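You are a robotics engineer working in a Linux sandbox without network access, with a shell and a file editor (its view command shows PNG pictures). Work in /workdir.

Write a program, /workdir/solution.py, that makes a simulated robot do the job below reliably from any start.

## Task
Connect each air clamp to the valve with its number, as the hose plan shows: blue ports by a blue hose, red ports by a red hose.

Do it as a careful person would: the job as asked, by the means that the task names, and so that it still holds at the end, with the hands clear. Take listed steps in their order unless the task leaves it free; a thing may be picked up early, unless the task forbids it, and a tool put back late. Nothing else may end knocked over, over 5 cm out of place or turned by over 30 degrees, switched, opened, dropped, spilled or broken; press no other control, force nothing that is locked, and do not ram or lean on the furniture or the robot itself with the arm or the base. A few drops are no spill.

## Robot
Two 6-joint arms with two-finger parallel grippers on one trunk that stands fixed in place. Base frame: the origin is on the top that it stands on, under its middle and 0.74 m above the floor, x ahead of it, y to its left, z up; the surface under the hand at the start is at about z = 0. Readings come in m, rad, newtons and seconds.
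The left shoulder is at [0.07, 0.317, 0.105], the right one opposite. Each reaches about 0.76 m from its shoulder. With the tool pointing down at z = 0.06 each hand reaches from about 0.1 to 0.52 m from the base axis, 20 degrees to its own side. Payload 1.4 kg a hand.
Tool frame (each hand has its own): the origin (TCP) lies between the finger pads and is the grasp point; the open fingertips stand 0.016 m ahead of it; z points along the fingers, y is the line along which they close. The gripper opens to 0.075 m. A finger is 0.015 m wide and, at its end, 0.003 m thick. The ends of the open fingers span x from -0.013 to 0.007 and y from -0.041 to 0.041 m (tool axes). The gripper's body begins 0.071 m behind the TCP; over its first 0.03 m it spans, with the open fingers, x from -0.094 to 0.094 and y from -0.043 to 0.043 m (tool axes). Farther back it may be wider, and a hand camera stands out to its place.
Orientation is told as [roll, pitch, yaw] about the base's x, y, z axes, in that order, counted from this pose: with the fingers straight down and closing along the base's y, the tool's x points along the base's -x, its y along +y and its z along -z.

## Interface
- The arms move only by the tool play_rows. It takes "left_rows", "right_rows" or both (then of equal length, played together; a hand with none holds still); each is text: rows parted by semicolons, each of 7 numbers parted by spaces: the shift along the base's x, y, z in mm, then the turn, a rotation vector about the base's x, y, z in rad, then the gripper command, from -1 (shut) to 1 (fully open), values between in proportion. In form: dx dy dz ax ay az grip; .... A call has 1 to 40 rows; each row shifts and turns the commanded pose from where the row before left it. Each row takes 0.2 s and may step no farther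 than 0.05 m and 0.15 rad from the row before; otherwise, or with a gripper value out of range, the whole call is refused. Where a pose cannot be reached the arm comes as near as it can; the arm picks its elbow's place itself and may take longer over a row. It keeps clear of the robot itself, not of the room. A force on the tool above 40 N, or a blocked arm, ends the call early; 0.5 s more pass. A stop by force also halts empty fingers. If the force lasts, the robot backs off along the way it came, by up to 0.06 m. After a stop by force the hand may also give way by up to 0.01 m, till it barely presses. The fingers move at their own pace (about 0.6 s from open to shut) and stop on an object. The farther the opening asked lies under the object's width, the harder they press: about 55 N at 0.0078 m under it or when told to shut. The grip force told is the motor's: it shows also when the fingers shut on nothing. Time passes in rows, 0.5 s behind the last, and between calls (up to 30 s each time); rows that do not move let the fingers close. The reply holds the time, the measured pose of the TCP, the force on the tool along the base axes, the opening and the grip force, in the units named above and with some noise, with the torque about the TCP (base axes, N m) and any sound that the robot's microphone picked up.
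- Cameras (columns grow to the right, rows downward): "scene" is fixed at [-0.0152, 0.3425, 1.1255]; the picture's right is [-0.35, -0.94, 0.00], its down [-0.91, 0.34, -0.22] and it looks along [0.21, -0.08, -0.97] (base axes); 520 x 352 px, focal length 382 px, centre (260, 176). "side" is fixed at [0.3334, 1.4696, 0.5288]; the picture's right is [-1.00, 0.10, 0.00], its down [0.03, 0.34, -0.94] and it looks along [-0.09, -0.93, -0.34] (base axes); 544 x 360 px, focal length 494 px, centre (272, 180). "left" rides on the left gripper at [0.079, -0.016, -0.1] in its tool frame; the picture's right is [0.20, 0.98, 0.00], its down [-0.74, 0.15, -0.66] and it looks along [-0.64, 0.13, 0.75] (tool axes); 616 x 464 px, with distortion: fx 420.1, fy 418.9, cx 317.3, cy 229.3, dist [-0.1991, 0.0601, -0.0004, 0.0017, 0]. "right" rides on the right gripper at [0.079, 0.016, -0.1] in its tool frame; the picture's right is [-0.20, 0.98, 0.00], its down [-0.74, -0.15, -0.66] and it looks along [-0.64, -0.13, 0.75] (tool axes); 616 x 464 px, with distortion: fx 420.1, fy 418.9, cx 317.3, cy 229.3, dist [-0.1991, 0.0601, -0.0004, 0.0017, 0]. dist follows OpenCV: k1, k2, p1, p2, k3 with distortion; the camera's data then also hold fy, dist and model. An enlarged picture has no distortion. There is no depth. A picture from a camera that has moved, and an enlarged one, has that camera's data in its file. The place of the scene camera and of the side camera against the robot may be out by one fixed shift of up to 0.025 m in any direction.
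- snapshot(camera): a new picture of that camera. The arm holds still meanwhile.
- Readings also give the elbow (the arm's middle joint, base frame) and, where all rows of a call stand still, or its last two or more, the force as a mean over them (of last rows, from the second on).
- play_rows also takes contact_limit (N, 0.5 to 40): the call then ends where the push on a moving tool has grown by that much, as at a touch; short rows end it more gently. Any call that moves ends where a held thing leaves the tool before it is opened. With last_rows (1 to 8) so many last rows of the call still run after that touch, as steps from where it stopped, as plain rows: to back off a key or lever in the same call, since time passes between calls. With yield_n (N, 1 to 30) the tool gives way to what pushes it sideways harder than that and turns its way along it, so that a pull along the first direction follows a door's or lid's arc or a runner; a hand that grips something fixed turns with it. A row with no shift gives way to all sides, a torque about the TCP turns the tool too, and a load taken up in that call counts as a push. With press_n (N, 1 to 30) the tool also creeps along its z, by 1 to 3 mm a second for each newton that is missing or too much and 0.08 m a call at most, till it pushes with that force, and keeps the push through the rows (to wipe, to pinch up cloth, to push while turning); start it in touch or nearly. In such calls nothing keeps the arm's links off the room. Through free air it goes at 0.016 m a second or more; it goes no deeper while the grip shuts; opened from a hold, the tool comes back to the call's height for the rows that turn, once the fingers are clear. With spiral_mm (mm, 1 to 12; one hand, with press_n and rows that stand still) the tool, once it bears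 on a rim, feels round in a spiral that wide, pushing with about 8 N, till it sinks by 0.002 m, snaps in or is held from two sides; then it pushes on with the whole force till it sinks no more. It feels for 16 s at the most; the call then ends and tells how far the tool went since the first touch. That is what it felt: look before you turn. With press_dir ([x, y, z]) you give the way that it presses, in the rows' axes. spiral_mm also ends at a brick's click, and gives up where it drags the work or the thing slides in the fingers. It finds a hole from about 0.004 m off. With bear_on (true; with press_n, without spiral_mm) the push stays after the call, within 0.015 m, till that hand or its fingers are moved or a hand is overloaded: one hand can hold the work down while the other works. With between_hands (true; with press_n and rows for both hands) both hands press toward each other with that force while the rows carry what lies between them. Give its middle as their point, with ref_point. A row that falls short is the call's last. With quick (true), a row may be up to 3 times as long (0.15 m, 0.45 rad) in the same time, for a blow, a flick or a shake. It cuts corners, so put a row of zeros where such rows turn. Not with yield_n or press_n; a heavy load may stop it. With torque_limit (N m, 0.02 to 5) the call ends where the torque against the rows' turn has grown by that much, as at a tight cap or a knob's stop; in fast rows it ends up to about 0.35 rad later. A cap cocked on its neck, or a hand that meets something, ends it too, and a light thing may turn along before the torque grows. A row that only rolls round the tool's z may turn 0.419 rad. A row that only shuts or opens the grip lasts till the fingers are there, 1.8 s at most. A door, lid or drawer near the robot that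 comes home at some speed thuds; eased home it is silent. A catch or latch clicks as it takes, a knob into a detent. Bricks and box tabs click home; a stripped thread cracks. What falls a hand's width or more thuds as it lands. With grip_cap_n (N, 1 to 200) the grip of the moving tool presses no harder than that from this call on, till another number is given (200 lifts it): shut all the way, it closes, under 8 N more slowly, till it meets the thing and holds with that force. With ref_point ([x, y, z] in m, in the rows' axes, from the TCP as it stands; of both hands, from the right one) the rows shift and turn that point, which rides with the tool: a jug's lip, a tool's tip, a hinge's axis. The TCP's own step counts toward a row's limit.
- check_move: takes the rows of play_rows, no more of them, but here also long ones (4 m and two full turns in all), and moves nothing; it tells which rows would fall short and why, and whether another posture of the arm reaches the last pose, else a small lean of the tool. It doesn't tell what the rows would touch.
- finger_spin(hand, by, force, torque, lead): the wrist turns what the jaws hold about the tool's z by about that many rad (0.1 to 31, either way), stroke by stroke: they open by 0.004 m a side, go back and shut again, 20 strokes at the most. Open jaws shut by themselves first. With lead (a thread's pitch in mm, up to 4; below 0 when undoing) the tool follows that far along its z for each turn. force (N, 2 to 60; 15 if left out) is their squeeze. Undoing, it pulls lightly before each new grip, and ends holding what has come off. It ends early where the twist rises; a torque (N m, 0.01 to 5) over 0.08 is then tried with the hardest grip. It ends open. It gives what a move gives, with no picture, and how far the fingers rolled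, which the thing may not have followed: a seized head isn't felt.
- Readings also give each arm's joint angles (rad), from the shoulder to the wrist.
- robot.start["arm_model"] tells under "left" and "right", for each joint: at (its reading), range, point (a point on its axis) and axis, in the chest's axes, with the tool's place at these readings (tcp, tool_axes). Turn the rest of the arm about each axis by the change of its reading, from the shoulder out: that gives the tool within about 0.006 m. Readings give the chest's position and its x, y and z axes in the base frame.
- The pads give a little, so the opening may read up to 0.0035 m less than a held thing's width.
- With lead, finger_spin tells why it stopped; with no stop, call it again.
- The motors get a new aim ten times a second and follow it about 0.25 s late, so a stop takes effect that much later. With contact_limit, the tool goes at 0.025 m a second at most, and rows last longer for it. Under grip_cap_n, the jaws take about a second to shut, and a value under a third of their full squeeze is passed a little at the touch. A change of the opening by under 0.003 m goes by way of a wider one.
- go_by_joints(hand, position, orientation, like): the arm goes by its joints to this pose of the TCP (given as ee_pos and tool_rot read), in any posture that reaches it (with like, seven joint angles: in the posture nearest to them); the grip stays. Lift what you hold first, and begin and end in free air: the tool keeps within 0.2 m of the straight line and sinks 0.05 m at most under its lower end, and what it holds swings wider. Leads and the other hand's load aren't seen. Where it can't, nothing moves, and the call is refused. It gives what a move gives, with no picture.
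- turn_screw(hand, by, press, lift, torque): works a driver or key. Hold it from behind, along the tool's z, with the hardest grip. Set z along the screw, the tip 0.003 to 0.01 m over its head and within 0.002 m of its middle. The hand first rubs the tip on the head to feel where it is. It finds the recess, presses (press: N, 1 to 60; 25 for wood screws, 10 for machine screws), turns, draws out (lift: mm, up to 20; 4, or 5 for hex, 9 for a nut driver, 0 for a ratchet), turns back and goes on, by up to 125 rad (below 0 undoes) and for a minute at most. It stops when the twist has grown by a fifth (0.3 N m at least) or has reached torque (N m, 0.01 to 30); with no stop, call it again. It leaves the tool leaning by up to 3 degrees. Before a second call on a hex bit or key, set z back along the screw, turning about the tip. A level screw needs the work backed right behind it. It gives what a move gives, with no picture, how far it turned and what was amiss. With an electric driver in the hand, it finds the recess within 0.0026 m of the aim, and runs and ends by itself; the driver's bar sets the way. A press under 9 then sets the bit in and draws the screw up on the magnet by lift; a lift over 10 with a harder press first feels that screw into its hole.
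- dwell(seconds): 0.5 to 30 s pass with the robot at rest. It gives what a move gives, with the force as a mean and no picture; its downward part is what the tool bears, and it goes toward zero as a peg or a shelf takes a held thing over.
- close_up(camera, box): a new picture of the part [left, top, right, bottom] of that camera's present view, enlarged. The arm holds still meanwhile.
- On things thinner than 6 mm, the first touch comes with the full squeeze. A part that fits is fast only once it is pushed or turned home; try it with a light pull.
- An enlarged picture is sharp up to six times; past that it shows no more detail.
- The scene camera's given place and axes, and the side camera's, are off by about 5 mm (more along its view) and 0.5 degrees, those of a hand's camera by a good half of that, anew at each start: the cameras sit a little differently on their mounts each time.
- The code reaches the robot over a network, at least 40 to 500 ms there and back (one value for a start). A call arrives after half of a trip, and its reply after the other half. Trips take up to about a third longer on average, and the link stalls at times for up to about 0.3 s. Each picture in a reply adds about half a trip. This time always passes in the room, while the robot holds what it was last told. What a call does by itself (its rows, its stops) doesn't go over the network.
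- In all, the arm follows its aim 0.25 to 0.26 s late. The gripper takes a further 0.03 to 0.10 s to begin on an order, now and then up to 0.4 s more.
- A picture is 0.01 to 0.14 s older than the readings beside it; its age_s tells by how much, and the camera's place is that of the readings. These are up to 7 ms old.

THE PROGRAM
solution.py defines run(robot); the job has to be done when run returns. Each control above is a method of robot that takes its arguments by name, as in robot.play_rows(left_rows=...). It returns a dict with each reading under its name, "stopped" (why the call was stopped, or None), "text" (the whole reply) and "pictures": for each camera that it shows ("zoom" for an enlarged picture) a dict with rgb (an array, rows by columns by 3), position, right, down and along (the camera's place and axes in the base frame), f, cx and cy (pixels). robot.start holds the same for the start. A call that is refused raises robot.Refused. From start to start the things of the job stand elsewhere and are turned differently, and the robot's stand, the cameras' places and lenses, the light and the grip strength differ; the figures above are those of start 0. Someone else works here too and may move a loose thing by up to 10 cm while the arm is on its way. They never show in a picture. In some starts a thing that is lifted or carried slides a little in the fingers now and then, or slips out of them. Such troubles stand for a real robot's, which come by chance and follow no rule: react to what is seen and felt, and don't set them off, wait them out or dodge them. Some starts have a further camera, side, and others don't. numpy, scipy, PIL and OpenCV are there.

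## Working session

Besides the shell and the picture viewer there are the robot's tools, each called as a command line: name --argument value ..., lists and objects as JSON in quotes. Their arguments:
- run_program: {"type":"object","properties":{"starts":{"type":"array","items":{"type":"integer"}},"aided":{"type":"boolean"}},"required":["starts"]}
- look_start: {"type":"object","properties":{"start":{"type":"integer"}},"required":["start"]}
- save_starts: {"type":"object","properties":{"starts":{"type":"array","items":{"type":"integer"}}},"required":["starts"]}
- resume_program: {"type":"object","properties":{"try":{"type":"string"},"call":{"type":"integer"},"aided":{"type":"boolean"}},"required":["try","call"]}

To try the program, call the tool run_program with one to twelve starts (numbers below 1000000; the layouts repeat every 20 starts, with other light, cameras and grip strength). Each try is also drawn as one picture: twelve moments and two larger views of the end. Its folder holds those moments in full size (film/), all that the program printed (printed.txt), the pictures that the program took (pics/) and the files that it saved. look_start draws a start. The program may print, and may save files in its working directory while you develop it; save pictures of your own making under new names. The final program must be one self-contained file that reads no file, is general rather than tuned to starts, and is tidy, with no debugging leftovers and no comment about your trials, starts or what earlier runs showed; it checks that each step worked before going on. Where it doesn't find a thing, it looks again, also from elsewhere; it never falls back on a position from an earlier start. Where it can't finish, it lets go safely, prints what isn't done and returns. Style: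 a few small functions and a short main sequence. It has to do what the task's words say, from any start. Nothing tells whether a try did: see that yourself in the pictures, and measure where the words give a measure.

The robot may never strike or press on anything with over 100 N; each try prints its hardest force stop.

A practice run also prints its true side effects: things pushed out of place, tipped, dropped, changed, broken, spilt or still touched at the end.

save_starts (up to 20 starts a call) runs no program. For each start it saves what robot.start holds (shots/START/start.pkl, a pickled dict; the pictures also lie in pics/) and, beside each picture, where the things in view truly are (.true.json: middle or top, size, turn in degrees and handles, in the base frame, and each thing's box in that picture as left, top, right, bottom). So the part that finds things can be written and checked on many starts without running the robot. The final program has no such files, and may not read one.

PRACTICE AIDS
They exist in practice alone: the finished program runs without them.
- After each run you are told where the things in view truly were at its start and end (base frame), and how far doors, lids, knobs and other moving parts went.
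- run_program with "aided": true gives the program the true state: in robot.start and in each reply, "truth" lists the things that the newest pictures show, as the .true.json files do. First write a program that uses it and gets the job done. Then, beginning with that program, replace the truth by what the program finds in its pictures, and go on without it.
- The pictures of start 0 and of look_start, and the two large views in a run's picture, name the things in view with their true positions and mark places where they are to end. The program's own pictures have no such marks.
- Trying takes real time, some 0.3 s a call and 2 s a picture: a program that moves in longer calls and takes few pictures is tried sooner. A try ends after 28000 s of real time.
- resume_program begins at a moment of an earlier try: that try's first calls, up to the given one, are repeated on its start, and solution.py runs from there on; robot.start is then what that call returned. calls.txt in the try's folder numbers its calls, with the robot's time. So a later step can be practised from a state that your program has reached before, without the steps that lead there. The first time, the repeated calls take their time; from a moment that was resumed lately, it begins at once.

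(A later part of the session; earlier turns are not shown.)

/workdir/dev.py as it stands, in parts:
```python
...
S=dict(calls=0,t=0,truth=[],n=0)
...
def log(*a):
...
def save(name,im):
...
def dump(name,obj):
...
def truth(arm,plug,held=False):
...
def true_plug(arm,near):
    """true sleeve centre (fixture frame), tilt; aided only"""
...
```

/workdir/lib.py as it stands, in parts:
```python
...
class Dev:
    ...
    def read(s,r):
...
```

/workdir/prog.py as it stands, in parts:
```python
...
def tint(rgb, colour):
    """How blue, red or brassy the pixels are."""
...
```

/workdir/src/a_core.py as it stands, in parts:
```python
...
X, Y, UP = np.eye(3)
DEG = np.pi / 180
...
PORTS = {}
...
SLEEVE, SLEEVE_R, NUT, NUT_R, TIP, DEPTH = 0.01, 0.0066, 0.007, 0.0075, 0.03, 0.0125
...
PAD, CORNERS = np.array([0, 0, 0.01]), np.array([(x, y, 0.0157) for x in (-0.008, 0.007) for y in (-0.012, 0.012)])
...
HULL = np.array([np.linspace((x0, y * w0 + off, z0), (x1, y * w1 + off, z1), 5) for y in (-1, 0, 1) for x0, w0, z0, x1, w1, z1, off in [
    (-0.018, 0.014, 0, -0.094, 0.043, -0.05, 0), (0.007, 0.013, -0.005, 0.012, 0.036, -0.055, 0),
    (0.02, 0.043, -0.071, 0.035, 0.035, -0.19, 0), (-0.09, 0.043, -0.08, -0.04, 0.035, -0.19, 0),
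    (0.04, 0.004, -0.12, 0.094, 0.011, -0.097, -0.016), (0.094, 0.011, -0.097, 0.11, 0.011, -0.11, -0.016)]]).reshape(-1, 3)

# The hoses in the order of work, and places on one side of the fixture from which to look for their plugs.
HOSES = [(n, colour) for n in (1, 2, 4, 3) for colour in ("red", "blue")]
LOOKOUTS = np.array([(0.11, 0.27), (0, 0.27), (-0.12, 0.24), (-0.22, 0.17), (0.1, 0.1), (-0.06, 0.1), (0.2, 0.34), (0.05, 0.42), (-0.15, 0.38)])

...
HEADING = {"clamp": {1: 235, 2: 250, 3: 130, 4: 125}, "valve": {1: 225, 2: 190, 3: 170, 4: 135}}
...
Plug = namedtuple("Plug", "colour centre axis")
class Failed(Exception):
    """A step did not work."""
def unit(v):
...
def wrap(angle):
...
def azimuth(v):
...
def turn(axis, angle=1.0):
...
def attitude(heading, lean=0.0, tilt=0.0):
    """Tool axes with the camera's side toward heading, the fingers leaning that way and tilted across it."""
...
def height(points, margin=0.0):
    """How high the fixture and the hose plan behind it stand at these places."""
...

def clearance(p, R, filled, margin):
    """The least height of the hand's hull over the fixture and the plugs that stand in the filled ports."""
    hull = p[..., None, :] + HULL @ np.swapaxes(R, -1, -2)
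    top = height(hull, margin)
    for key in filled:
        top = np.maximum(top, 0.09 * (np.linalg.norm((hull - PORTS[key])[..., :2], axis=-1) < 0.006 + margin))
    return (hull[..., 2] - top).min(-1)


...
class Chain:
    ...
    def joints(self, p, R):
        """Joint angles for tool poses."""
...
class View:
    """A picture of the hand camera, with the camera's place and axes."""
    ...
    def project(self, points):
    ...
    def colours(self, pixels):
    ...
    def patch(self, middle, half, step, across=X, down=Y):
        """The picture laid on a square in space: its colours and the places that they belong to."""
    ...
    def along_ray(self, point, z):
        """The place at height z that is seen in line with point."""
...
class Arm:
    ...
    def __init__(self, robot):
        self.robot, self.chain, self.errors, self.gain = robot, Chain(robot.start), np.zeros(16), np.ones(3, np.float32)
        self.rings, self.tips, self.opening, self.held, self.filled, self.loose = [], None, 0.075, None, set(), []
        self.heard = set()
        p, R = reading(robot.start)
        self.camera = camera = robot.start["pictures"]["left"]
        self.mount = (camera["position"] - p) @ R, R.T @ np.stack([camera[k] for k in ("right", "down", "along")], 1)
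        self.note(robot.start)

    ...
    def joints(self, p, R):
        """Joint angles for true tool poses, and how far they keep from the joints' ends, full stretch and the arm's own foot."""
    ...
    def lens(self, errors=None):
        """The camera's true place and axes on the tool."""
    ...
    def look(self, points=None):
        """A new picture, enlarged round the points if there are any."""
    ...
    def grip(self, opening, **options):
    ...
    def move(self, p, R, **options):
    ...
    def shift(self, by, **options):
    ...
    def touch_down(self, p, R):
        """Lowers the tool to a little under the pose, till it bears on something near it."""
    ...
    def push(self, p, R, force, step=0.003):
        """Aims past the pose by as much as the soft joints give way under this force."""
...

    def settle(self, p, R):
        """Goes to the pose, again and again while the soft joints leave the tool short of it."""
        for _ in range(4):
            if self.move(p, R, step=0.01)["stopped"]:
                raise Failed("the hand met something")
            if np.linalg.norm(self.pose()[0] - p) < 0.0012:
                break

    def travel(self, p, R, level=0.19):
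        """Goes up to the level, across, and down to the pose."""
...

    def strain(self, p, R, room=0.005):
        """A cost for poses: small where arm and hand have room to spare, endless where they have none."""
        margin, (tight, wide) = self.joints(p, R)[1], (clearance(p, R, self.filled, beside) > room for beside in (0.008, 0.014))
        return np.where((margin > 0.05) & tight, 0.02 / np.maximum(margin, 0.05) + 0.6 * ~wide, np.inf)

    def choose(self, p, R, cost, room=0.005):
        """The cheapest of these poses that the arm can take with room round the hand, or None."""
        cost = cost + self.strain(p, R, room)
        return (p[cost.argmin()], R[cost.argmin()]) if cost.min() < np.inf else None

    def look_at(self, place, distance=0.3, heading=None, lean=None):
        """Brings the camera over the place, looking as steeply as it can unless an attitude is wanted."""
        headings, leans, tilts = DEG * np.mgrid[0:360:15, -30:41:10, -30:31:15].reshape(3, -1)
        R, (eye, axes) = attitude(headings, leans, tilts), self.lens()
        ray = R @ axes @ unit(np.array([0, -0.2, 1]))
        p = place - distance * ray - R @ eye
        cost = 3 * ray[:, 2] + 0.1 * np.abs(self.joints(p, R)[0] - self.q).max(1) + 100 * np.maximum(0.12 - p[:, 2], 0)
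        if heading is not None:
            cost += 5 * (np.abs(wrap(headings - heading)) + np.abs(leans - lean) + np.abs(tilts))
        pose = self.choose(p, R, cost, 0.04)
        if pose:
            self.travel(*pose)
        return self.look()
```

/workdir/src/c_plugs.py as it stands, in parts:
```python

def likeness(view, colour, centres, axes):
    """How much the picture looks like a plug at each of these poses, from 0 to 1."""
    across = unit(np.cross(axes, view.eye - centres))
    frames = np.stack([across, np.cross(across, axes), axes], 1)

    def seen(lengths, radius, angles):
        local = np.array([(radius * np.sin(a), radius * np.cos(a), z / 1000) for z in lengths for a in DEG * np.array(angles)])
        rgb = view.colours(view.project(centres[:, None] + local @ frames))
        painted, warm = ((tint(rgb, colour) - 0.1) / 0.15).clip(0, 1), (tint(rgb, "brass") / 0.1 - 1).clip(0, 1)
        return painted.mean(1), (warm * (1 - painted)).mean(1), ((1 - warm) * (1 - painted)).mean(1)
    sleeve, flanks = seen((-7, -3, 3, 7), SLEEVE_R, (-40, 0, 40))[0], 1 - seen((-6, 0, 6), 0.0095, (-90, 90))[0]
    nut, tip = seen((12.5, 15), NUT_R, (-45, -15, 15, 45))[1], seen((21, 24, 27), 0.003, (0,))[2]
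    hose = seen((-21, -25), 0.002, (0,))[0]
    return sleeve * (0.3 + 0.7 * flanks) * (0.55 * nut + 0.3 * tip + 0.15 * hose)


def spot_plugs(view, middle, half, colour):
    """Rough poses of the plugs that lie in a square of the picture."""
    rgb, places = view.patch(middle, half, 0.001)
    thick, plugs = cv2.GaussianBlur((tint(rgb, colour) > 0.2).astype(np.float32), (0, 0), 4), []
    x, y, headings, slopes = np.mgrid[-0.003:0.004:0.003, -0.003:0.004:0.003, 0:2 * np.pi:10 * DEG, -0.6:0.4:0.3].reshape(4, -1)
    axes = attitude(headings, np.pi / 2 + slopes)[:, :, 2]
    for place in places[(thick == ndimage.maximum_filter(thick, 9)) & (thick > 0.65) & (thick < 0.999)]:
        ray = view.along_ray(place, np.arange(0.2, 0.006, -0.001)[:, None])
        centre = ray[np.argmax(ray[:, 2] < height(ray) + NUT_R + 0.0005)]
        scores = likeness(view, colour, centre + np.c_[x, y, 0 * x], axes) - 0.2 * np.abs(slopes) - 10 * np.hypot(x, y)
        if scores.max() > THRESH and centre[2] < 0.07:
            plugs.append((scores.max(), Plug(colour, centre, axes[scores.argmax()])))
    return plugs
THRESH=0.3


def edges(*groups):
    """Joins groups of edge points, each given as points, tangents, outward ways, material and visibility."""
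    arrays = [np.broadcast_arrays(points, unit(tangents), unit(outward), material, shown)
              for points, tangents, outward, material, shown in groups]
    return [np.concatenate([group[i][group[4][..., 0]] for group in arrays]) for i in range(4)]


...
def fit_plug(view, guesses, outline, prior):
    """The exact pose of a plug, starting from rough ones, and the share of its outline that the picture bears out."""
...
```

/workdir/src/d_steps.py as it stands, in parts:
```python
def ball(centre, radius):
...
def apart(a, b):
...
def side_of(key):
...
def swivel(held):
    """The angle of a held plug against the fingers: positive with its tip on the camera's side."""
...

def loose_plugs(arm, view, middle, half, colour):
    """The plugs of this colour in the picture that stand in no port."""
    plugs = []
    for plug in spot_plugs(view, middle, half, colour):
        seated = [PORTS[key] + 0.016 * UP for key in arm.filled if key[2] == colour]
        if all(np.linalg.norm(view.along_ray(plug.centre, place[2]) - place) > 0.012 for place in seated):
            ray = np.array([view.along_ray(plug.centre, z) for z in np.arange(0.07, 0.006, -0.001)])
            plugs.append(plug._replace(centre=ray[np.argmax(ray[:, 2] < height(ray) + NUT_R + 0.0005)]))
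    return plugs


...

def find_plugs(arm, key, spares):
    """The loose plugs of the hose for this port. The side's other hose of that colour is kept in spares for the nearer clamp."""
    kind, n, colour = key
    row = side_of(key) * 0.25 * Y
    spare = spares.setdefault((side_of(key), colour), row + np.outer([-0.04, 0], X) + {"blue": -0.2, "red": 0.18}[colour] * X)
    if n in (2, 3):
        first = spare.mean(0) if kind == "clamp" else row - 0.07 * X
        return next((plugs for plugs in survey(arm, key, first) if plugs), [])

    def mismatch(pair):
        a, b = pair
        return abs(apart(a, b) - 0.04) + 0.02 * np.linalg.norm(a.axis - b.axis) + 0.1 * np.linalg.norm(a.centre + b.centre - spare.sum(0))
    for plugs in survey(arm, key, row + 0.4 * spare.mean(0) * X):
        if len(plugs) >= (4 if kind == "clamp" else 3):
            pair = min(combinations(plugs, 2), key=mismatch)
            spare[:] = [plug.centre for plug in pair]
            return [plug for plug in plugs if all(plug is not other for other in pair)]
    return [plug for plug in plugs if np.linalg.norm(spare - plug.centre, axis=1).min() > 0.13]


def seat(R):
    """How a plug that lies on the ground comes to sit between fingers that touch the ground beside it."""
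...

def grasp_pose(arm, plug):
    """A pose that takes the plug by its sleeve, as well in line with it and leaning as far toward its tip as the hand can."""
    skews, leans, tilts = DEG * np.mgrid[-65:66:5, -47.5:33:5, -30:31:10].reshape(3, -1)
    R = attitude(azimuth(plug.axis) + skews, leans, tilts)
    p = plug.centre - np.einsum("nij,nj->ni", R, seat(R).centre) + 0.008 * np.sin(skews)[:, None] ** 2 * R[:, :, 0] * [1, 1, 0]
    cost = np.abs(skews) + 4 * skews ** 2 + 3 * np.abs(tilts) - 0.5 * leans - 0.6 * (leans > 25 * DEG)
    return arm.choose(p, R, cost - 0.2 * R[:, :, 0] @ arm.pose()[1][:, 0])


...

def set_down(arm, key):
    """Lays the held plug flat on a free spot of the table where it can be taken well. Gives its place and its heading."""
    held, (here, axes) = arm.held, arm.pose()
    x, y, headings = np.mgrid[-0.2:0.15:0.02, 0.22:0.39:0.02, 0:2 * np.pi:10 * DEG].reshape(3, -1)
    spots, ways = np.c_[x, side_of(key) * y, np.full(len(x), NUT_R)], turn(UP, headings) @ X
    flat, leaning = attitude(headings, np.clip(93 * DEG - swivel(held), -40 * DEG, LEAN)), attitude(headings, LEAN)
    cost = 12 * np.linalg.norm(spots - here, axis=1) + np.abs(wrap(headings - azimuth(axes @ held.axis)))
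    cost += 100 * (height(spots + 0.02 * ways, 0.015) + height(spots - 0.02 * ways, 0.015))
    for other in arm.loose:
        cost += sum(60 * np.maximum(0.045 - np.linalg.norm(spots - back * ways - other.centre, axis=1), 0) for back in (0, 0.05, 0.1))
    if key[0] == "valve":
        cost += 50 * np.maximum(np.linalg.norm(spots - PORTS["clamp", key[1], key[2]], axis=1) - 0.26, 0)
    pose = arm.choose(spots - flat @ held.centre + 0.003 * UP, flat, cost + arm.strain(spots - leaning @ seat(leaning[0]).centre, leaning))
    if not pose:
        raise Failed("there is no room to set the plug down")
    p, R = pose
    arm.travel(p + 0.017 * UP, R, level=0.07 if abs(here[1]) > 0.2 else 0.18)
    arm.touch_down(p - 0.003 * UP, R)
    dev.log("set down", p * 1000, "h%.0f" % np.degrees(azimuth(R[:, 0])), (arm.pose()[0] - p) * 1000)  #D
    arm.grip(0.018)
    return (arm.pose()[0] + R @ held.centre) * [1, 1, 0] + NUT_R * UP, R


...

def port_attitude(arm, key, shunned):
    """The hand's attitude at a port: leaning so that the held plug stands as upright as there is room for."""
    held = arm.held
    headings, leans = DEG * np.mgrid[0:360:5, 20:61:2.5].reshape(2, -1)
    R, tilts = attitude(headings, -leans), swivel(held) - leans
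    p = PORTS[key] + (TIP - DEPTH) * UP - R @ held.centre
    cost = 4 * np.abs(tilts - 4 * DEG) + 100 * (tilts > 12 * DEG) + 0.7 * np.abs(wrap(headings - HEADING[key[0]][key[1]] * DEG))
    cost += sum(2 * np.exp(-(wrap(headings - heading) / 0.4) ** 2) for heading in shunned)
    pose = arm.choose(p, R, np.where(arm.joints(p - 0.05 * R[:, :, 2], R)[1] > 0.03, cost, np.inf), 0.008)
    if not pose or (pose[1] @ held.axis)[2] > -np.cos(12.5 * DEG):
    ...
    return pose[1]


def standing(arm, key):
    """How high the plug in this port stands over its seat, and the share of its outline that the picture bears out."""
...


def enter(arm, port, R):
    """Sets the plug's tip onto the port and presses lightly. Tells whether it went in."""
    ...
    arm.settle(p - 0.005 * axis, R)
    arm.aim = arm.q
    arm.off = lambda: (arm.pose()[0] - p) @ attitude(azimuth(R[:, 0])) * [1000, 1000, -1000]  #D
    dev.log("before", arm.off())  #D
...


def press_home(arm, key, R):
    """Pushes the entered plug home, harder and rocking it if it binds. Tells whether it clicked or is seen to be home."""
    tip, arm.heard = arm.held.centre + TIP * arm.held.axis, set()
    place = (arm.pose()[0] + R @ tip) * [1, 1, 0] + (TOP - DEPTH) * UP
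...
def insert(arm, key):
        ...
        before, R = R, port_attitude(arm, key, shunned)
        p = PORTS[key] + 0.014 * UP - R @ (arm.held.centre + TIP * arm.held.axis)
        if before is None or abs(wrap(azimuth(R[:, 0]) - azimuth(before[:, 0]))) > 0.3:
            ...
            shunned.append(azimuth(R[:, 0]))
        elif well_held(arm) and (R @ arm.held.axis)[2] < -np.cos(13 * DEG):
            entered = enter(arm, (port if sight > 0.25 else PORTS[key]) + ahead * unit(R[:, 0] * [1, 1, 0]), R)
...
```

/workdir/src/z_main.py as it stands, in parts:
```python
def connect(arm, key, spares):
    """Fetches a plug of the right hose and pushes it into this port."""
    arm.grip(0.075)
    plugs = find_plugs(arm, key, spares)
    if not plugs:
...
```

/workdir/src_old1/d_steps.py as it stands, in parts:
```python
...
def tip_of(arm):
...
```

```bash
cd /workdir && python3 - <<'E'
s=open('src/c_plugs.py').read()
a=s.index('def likeness'); b=s.index('def edges')
s=s[:a]+'''def likeness(view, colour, centres, axes):
    """How much the picture looks like a plug at each of these poses, from 0 to 1."""
    across = unit(np.cross(axes, view.eye - centres))
    frames = np.stack([across, np.cross(across, axes), axes], 1)

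    def seen(lengths, radius, angles):
        local = np.array([(radius * np.sin(a), radius * np.cos(a), z / 1000) for z in lengths for a in DEG * np.array(angles)])
        rgb = view.colours(view.project(centres[:, None] + local @ frames))
        painted, warm = ((tint(rgb, colour) - 0.1) / 0.15).clip(0, 1), (tint(rgb, "brass") / 0.1 - 1).clip(0, 1)
        return painted.mean(1), (warm * (1 - painted)).mean(1), ((1 - warm) * (1 - painted)).mean(1)
    sleeve, flanks = seen((-7, -3, 3, 7), SLEEVE_R, (-40, 0, 40))[0], 1 - seen((-6, 0, 6), 0.0095, (-90, 90))[0]
    nut, tip = seen((12.5, 15), NUT_R, (-45, -15, 15, 45))[1], seen((21, 24, 27), 0.003, (0,))[2]
    hose = seen((-21, -25), 0.002, (0,))[0]
    return sleeve * (0.3 + 0.7 * flanks) * (0.55 * nut + 0.3 * tip + 0.15 * hose)


def spot_plugs(view, middle, half, colour, least):
    """Rough poses of the plugs that lie in a square of the picture, the clearest first."""
    rgb, places = view.patch(middle, half, 0.001)
    thick, found = cv2.GaussianBlur((tint(rgb, colour) > 0.2).astype(np.float32), (0, 0), 4), []
    x, y, headings, slopes = np.mgrid[-0.003:0.004:0.003, -0.003:0.004:0.003, 0:2 * np.pi:10 * DEG, -0.6:0.4:0.3].reshape(4, -1)
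    axes = attitude(headings, np.pi / 2 + slopes)[:, :, 2]
    for place in places[(thick == ndimage.maximum_filter(thick, 9)) & (thick > 0.65) & (thick < 0.9999)]:
        ray = view.along_ray(place, np.arange(0.2, 0.006, -0.001)[:, None])
        centre = ray[np.argmax(ray[:, 2] < height(ray) + NUT_R + 0.0005)]
        scores = likeness(view, colour, centre + np.c_[x, y, 0 * x], axes) - 0.2 * np.abs(slopes) - 10 * np.hypot(x, y)
        if scores.max() > least and centre[2] < 0.07:
            found.append((scores.max(), Plug(colour, centre, axes[scores.argmax()])))
    return [plug for _, plug in sorted(found, key=lambda item: -item[0])]


'''+s[b:]
open('src/c_plugs.py','w').write(s)

s=open('src/a_core.py').read()
s=s.replace('''def clearance(p, R, filled, margin):
    """The least height of the hand's hull over the fixture and the plugs that stand in the filled ports."""
    hull = p[..., None, :] + HULL @ np.swapaxes(R, -1, -2)
''','''def clearance(p, R, filled, margin, opening):
    """The least height of the hand's hull over the fixture and the plugs that stand in the filled ports."""
    hull = p[..., None, :] + (HULL + np.asarray(opening)[..., None, None] / 2 * SPREAD) @ np.swapaxes(R, -1, -2)
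''')
s=s.replace('''    (-0.018, 0.014, 0, -0.094, 0.043, -0.05, 0), (0.007, 0.013, -0.005, 0.012, 0.036, -0.055, 0),
''','''    (-0.018, 0.007, 0, -0.094, 0.036, -0.05, 0), (0.007, 0.006, -0.005, 0.012, 0.029, -0.055, 0),
''')
s=s.replace('''-0.016)]]).reshape(-1, 3)
''','''-0.016)]]).reshape(-1, 3)
SPREAD = np.sign(HULL * Y) * (HULL[:, 2:] > -0.06)
''')
s=s.replace('''    def strain(self, p, R, room=0.005):''','''    def strain(self, p, R, room=0.005, opening=0.014):''')
s=s.replace('''(clearance(p, R, self.filled, beside) > room for beside in (0.008, 0.014))
        return np.where((margin > 0.05) & tight, 0.02 / np.maximum(margin, 0.05) + 0.6 * ~wide, np.inf)
''','''(clearance(p, R, self.filled, beside, opening) > room for beside in (0.007, 0.013))
        return np.where((margin > 0.05) & tight, 0.02 / np.maximum(margin, 0.05) + 0.6 * ~wide, np.inf)
''')
s=s.replace('''    def choose(self, p, R, cost, room=0.005):''','''    def choose(self, p, R, cost, room=0.005, opening=0.014):''').replace("cost + self.strain(p, R, room)","cost + self.strain(p, R, room, opening)")
s=s.replace('''    def look_at(self, place, distance=0.3, heading=None, lean=None):
        """Brings the camera over the place, looking as steeply as it can unless an attitude is wanted."""''','''    def look_at(self, place, distance=0.3, heading=None, lean=None, way=-UP):
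        """Brings the camera over the place, looking as nearly along the way as it can unless an attitude is wanted."""''').replace("cost = 3 * ray[:, 2] + 0.1","cost = -3 * ray @ way + 0.1")
s=s.replace('''    def settle(self, p, R):
        """Goes to the pose, again and again while the soft joints leave the tool short of it."""
        for _ in range(4):
            if self.move(p, R, step=0.01)["stopped"]:''','''    def settle(self, p, R, **options):
        """Goes to the pose, again and again while the soft joints leave the tool short of it."""
        for _ in range(4):
            if self.move(p, R, step=0.01, **options)["stopped"]:''')
s=s.replace("self.heard = set()\n","self.heard, self.dice = set(), np.random.default_rng(0)\n")
s=s.replace('''LOOKOUTS = np.array([(0.11, 0.27), (0, 0.27), (-0.12, 0.24), (-0.22, 0.17), (0.1, 0.1), (-0.06, 0.1), (0.2, 0.34), (0.05, 0.42), (-0.15, 0.38)])''',
'''LOOKOUTS = np.array([(0.11, 0.27), (0, 0.27), (-0.12, 0.24), (-0.22, 0.17), (0.1, 0.1), (-0.06, 0.1), (0.2, 0.34), (0.05, 0.42), (-0.15, 0.38)])''')
open('src/a_core.py','w').write(s)

s=open('src/d_steps.py').read()
a=s.index('def loose_plugs'); b=s.index('def find_plugs')
s=s[:a]+'''def tip_of(plug):
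    return plug.centre + TIP * plug.axis


def loose_plugs(arm, view, middle, half, colour, least=0.63):
    """The plugs of this colour in the picture that stand in no port."""
    seated = [PORTS[key] + 0.016 * UP for key in arm.filled if key[2] == colour]
    return [plug for plug in spot_plugs(view, middle, half, colour, least)
            if all(np.linalg.norm(view.along_ray(plug.centre, place[2]) - place) > 0.012 for place in seated)]


def survey(arm, key, first):
    """Looks over a port's side of the table from one place after another, at last also from aside. Gives the plugs of its colour seen so far."""
    side, arm.loose = side_of(key), []
    middles = sorted(np.c_[LOOKOUTS * [1, side], np.zeros(len(LOOKOUTS))], key=lambda place: np.linalg.norm(place - first))
    stations = [(middle, 0) for middle in middles[:4]] + [(np.array([x, side * 0.2, 0]), 0.7) for x in (0.03, -0.1)]
    for middle, slant in stations + [(middle, 0) for middle in middles[4:]]:
        view = arm.look_at(middle + arm.dice.normal(0, 0.01, 3), 0.35, way=unit(arm.dice.normal(0, 0.1, 3) - UP - side * slant * Y))
        dev.save("survey", view.rgb)  #D
        for plug in loose_plugs(arm, view, middle * [1, 1, 0], 0.25, "blue") + loose_plugs(arm, view, middle * [1, 1, 0], 0.25, "red"):
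            if side * plug.centre[1] > -0.1 * (height(plug.centre) > 0) and all(apart(plug, other) > 0.012 + 0.01 * (plug.colour == other.colour) for other in arm.loose):
                arm.loose.append(plug)
        dev.log("survey", " ".join("%s(%.0f,%.0f,%.0f)%.0f" % (p.colour[0], *(p.centre * 1000), np.degrees(azimuth(p.axis))) for p in arm.loose))  #D
        yield [plug for plug in arm.loose if plug.colour == key[2]]


'''+s[b:]
a=s.index('def grasp_pose'); b=s.index('def set_down')
s=s[:a]+'''def gap_for(skew):
    """How wide the fingers open for a plug that lies askew by this angle."""
    return 2 * SLEEVE_R / np.cos(skew) + 0.015 * np.tan(np.abs(skew)) + 0.008


def grasp_pose(arm, plug, loath=0.1):
    """A pose that takes the plug by its sleeve, as well in line with it and leaning as far toward its tip as the hand can."""
    skews, leans, tilts = DEG * np.mgrid[-65:66:5, -47.5:33:5, -30:31:10].reshape(3, -1)
    R, error = attitude(azimuth(plug.axis) + skews, leans, tilts), np.clip(plug.centre[2] - height(plug.centre) - NUT_R, -0.005, 0.005) * UP
    p = plug.centre - error - np.einsum("nij,nj->ni", R, seat(R).centre) + 0.008 * np.sin(skews)[:, None] ** 2 * R[:, :, 0] * [1, 1, 0]
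    cost = np.abs(skews) + 4 * skews ** 2 + 2 * np.abs(tilts) - 1.0 * leans + loath * Rotation.from_matrix(R @ arm.pose()[1].T).magnitude()
    cost += 10 * np.maximum(leans - dev.S.get("cap", 1), 0)  #D
    pose = arm.choose(p, R, cost, opening=gap_for(skews))
    return pose and (pose[0] + error, pose[1])


def measure_lying(arm, plug):
    """Looks closely at a plug that lies in view."""
    view = arm.look(ball(plug.centre, 0.05))
    near = loose_plugs(arm, view, plug.centre, 0.045, plug.colour, 0.45)
    dev.dump("lying", (view.picture, view.eye, view.axes, plug, dev.S["truth"], arm.errors))  #D
    guess = min(near, key=lambda other: apart(other, plug), default=plug)
    guesses = [guess._replace(axis=unit(guess.axis * [1, 1, 0] + slope * UP)) for slope in (0, -0.6, 0.4)]
    plug, support = fit_plug(view, guesses, plug_outline, lambda c, a: np.c_[(c - guess.centre) / [0.01, 0.01, 0.003], a[:, 2] / 0.15])
    dev.log("lying", plug.centre * 1000, plug.axis, support, len(near), dev.truth(arm, plug))  #D
    if support < 0.35 and not near:
        raise Failed("the plug is not where it was")
    return plug if support > 0.35 else guess


def measure_held(arm, points=np.zeros((0, 3))):
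    """Measures how the plug sits between the fingers. The picture also shows the points."""
    (p, R), (eye, axes), held = arm.pose(), arm.lens(), arm.held
    view, across = arm.look(np.r_[ball(p + R @ (held.centre + 0.005 * X), 0.03), points]), np.cross(Y, held.axis)
    dev.dump("held", (view.picture, *arm.lens(), held, dev.S["truth"], arm.errors, arm.pose()))  #D
    for slides, changes in (([0], (0, -20, 20)), ((-0.007, 0.007), (0, -25, 25))):
        guesses = [Plug(held.colour, held.centre + slide * held.axis, turn(Y, change * DEG) @ held.axis) for slide in slides for change in changes]
        seen, support = fit_plug(View(view.picture, eye, axes), guesses, held_outline, lambda c, a: np.c_[
            (c - held.centre * [1, 0, 1]) / [0.005, 0.001, 0.005], (c - held.centre) @ across / 0.0005, a[:, 1] / 0.02])
        dev.log("held", seen.centre * 1000, "phi %.0f was %.0f" % (np.degrees(swivel(seen)), np.degrees(swivel(held))), "support", support, dev.truth(arm, seen, True))  #D
        if support > 0.3:
            arm.held = seen._replace(axis=held.axis if abs(swivel(seen) - swivel(held)) < 3 * DEG else seen.axis)
            return view
    raise Failed("the plug is not seen between the fingers")


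def take(arm, colour, R):
    """Shuts the fingers on the plug that lies between them, lifts it and sees how it sits."""
    arm.grip(0)
    if not 0.011 < arm.width < 0.0165:
        raise Failed("the fingers did not close on the plug")
    arm.held = seat(R)._replace(colour=colour)
    arm.shift(0.04 * unit(UP - R[2, 1] * R[:, 1]), step=0.02)
    measure_held(arm)


def hover(arm, plug):
    """Brings the open fingers over a lying plug and looks at it. Gives the plug and the pose that takes it."""
    pose, arm.opening = grasp_pose(arm, plug), 0.036
    for looks in range(3):
        if not pose:
            break
        p, R = pose
        above = p + (0.035 + 0.5 * (height(p, 0.035) - height(p))) * unit(UP - R[2, 1] * R[:, 1])
        arm.travel(above, R, level=0.1 if looks else 0.19)
        plug = measure_lying(arm, plug)
        pose = grasp_pose(arm, plug, 1.5)
        if pose and np.linalg.norm(pose[0] - p) < 0.025 and Rotation.from_matrix(pose[1] @ R.T).magnitude() < 16 * DEG:
            return plug, *pose
    raise Failed("the plug is out of reach")


def pick(arm, plug):
    """Takes a lying plug by its sleeve and lifts it. One that lies against an edge is first drawn away from it."""
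    plug, p, R = hover(arm, plug)
    skew, across = np.arcsin(abs(plug.axis @ R[:, 1])), unit(R[:, 1] * [1, 1, 0])
    arm.grip(min(gap_for(skew), 0.075))
    arm.settle(p + 0.017 * unit(UP - R[2, 1] * R[:, 1]), R, contact_limit=15)
    arm.touch_down(p, R)
    dev.log("touch", (arm.pose()[0] - p) * 1000, arm.pose()[0][2] * 1000, "skew %.0f lean %.0f tilt %.0f" % (np.degrees(skew), *np.degrees(np.arcsin(R[2, :2]))))  #D
    edges = [height(plug.centre + way * arm.opening / 2 * across, 0.006) for way in (1, -1)]
    if edges[0] != edges[1]:
        away = np.sign(edges[1] - edges[0]) * across
        arm.shift(0.012 * away - 0.002 * UP, step=0.004)
        p = p + 0.014 * away
        arm.touch_down(p, R)
        dev.log("raked", (arm.pose()[0] - p) * 1000)  #D
    if arm.pose()[0][2] > p[2] + 0.007:
        raise Failed("a finger could not get down beside the plug")
    take(arm, plug.colour, R)


def well_held(arm):
    """Whether the plug sits so between the fingers that it can be pushed into a port."""
    axis, offset = arm.held.axis, arm.held.centre - PAD
    return 35 * DEG < swivel(arm.held) < dev.PHI * DEG and -0.004 < offset @ axis < 0.012


'''+s[b:]
a=s.index('def port_attitude'); b=s.index('def standing')
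s=s[:a]+'''def upright(held, R):
    """The held plug after it has been swivelled between the fingers till it stands all but upright."""
    axis = unit(0.05 * unit(R[..., 0] * [1, 1, 0]) - UP)
    axis = np.einsum("...ji,...j->...i", R, axis)
    return held._replace(centre=held.centre + (PAD - held.centre) @ held.axis * (held.axis - axis), axis=axis)


def port_attitude(arm, key, shunned):
    """The hand's attitude at a port: leaning so that the held plug stands as upright as there is room for."""
    headings, leans = DEG * np.mgrid[0:360:5, 20:61:2.5].reshape(2, -1)
    R, tilts = attitude(headings, -leans), swivel(arm.held) - leans
    p = PORTS[key] - DEPTH * UP - np.einsum("nij,nj->ni", R, tip_of(upright(arm.held, R)))
    cost = 4 * np.abs(tilts - 4 * DEG) + 0.7 * np.abs(wrap(headings - HEADING[key[0]][key[1]] * DEG))
    cost += sum(2 * np.exp(-(wrap(headings - heading) / 0.4) ** 2) for heading in shunned)
    pose = arm.choose(p, R, np.where(arm.joints(p - 0.05 * R[:, :, 2], R)[1] > 0.03, cost, np.inf), 0.008)
    if not pose:
        raise Failed("the port is out of reach")
    return pose[1]


'''+s[b:]
a=s.index('def enter'); b=s.index('def press_home')
s=s[:a]+'''def straighten(arm, R):
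    """Swivels the plug, whose tip is caught in the port, upright between the loosened fingers."""
    held = upright(arm.held, R)
    p = arm.pose()[0] + R @ (tip_of(arm.held) - tip_of(held))
    arm.grip(0, grip_cap_n=15)
    arm.push(p, R, 3 * unit(R[:, 0] * [1, 1, 0]) - 9 * UP)
    dev.log("pivot", (arm.pose()[0] - p) @ attitude(azimuth(R[:, 0])) * [1000, 1000, -1000], dev.true_plug(arm, p))  #D
    arm.push(arm.pose()[0], R, -9 * UP)
    arm.grip(0, grip_cap_n=200)
    arm.held = held
    measure_held(arm)


def enter(arm, port, R):
    """Sets the plug's tip onto the port and presses lightly. Tells whether it went in."""
    p, down = port - R @ tip_of(arm.held), unit(0.12 * unit(R[:, 0] * [1, 1, 0]) - UP)
    arm.settle(p - 0.006 * down, R)
    arm.aim = arm.q
    arm.off = lambda: (arm.pose()[0] + R @ tip_of(arm.held) - port) @ attitude(azimuth(R[:, 0])) * [1000, 1000, -1000]  #D
    dev.log("before", arm.off(), "tilt %.0f" % np.degrees(np.arccos(-(R @ arm.held.axis)[2])))  #D
    arm.push(p + 0.002 * down, R, 0 * down)
    dev.log("near", arm.off())  #D
    arm.push(arm.pose()[0], R, 5 * down)
    dev.log("caught", arm.off())  #D
    arm.push(arm.pose()[0], R, -9 * UP, step=0.005)
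    dev.log("press 9", arm.off(), dev.true_plug(arm, port))  #D
    if (R @ arm.held.axis)[2] > -np.cos(10 * DEG):
        straighten(arm, R)
        dev.log("straight", arm.off(), dev.true_plug(arm, port))  #D
    return (arm.pose()[0] + R @ tip_of(arm.held))[2] < port[2] - 0.0055


'''+s[b:]
s=s.replace("tip, arm.heard = arm.held.centre + TIP * arm.held.axis, set()","tip = tip_of(arm.held)")
s=s.replace("    arm.aim = arm.q\n","    arm.aim, arm.heard = arm.q, set()\n")
s=s.replace("R @ (arm.held.centre + TIP * arm.held.axis)","R @ tip_of(arm.held)")
s=s.replace("elif well_held(arm) and (R @ arm.held.axis)[2] < -np.cos(13 * DEG):","elif well_held(arm):")
open('src/d_steps.py','w').write(s)
s=open('src/z_main.py').read()
s=s.replace('''    arm.grip(0.075)
    plugs''','''    dev.S["cap"] = np.random.default_rng([int(arm.errors[15] * 1e9) % 99999, dev.S["calls"]]).choice([17.5, 7.5, 2.5, -7.5]) * DEG  #D
    arm.grip(0.075)
    plugs''')
open('src/z_main.py','w').write(s)
E
echo "PHI=105" >> dev.py; echo 4 > limit.txt; ./build.sh; sed -n '/^def insert/,$p' src/d_steps.py; cat t17.py | head -40
```

```text
def insert(arm, key):
    """Brings the held plug to its port, pushes it home and lets go. Tells whether its hold was good enough for that."""
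    shunned, R, sweep = [], None, 0.04
    for ahead in (0.001, 0.001, 0, -0.001, 0.002, 0.001, -0.002, 0.003):
        if not well_held(arm):
            return False
        before, R = R, port_attitude(arm, key, shunned)
        p = PORTS[key] + 0.014 * UP - R @ tip_of(arm.held)
        if before is None or abs(wrap(azimuth(R[:, 0]) - azimuth(before[:, 0]))) > 0.3:
            arm.travel(p - sweep * R[:, 2] + (0.04 - sweep) * UP, R, level=LEVEL[key[0]])
        arm.settle(p, R)
        port, sight = fit_ring(measure_held(arm, ball(PORTS[key], 0.02)), key)
        dev.log("ring", key, "h%.0f b%.0f" % (np.degrees(azimuth(R[:, 0])), np.degrees(np.arcsin(R[2, 0]))), (port - PORTS[key]) * 1000, sight)  #D
        if sight < 0.4 and len(shunned) < 2:
            shunned.append(azimuth(R[:, 0]))
        elif well_held(arm):
            entered = enter(arm, (port if sight > 0.25 else PORTS[key]) + ahead * unit(R[:, 0] * [1, 1, 0]), R)
            if entered and press_home(arm, key, R):
                arm.filled.add(key)
                arm.grip(0.026)
                arm.shift(-0.05 * R[:, 2], step=0.02)
                standing(arm, key)
                return True
            dev.log("MISSED")  #D
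            arm.shift(0.03 * UP, step=0.01)
            measure_held(arm)
            if entered or ahead < 0:
                R, sweep = None, 0.02 - sweep
    raise Failed("the plug did not click in")
import pickle,json,glob,numpy as np,prog
from prog import *
class R0: pass
def arm_for(s):
    r=R0(); r.start=pickle.load(open('shots/%d/start.pkl'%s,'rb')); a=Arm(r); a.errors[12:15]=[0.355,0.25,0]; return a
if __name__=='__main__':
  a=arm_for(0); a.held=seat(attitude(0.0,LEAN))
  for key in [(kind,n,c) for n,c in HOSES for kind in('clamp','valve')]:
    out=[]
    for phi in (50,57,63):
        a.held=seat(attitude(0.0,(90-phi)*DEG))
        try:
            R=port_attitude(a,key,[]); p=PORTS[key]+(TIP-DEPTH)*UP-R@a.held.centre; q,m=a.joints(p,R)
            out.append('h%.0f b%.0f m%.2f q2 %.2f'%(np.degrees(azimuth(R[:,0]))%360,np.degrees(np.arcsin(R[2,0])),m,q[1]))
        except Failed: out.append('none')
    print(key,out); a.filled.add(key)
  for s in range(20):
    T=[t for f in sorted(glob.glob('shots/%d/pics/*.true.json'%s)) for t in (lambda d:d if isinstance(d,list) else d['things'])(json.load(open(f))) if 'plug' in t['name']]
    seen=[];out=[];a.filled=set()
    for t in sorted(T,key=lambda t:(t['centre'][1]<0.25,t['centre'][0])):
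        c=np.array(t['centre'])-[0.355,0.25,0]
        if any(np.linalg.norm(c-o)<0.005 for o in seen): continue
        seen.append(c); ax=turn(UP,(t['yaw']+90)*DEG)@X; plug=Plug('red',c-0.0065*ax,ax); g=grasp_pose(a,plug)
        out.append('--' if not g else '%.0f%s'%(np.degrees(np.arcsin(g[1][2,0])),'/%.0f'%np.degrees(np.arcsin(abs(ax@g[1][:,1]))) if abs(ax@g[1][:,1])>0.2 else ''))
    print(s,' '.join(out))
```

```bash
cd /workdir && python3 t17.py 2>&1 | cut -c1-150 | tail -24
```

```text
('clamp', 3, 'red') ['h130 b-45 m0.11 q2 -0.46', 'h135 b-53 m0.11 q2 -0.56', 'h140 b-60 m0.12 q2 -0.64']
('valve', 3, 'red') ['h170 b-45 m0.42 q2 0.17', 'h165 b-53 m0.41 q2 0.11', 'h165 b-55 m0.41 q2 0.10']
('clamp', 3, 'blue') ['h115 b-45 m0.08 q2 -0.49', 'h180 b-53 m0.19 q2 -0.38', 'h165 b-60 m0.12 q2 -0.62']
('valve', 3, 'blue') ['h170 b-45 m0.35 q2 0.05', 'h170 b-53 m0.35 q2 -0.01', 'h170 b-55 m0.35 q2 -0.02']
0 33 17 23 22 22 17 -8 -18 12 12
1 28 28 17 12 17 12 -7 -22 33 22
2 32 32 33 33 17 7 12 12 33 33
3 33 33 22 17 33 22 2 2 12 12
4 33 33 33 33 28 17 12 12 22 22
5 33 17 17 22 22 -17 -12 28 28 17
6 22 22 28 28 22 12 -17 -12 22 17
7 33 33 22 17 12 7 22 21 33 33
8 28 28 28 22 17 12 -22 -7 17 12
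9 32 33 32 32 7 7 32 32 17 17
10 33 33 33 28 33 22 21 7 17 12
11 33 33 22 17 28 17 12 12 28 28
12 27/15 22 22 7 7 27 26 12 12 7
13 33 33 22 22 7 2 -17 -12 32 27
14 32 32 22 17 7 -2 -7 21 33 33
15 22 22 22 22 28 17 33 27 23 28
16 28 28 33 33 17 7 27 26 33 33
17 33 33 17 17 12 7 -13 -12 32 32
18 27 27 22 17 17 7 -17 -17 28 28
19 33 33 33 33 17 7 -2 2 22 22
```

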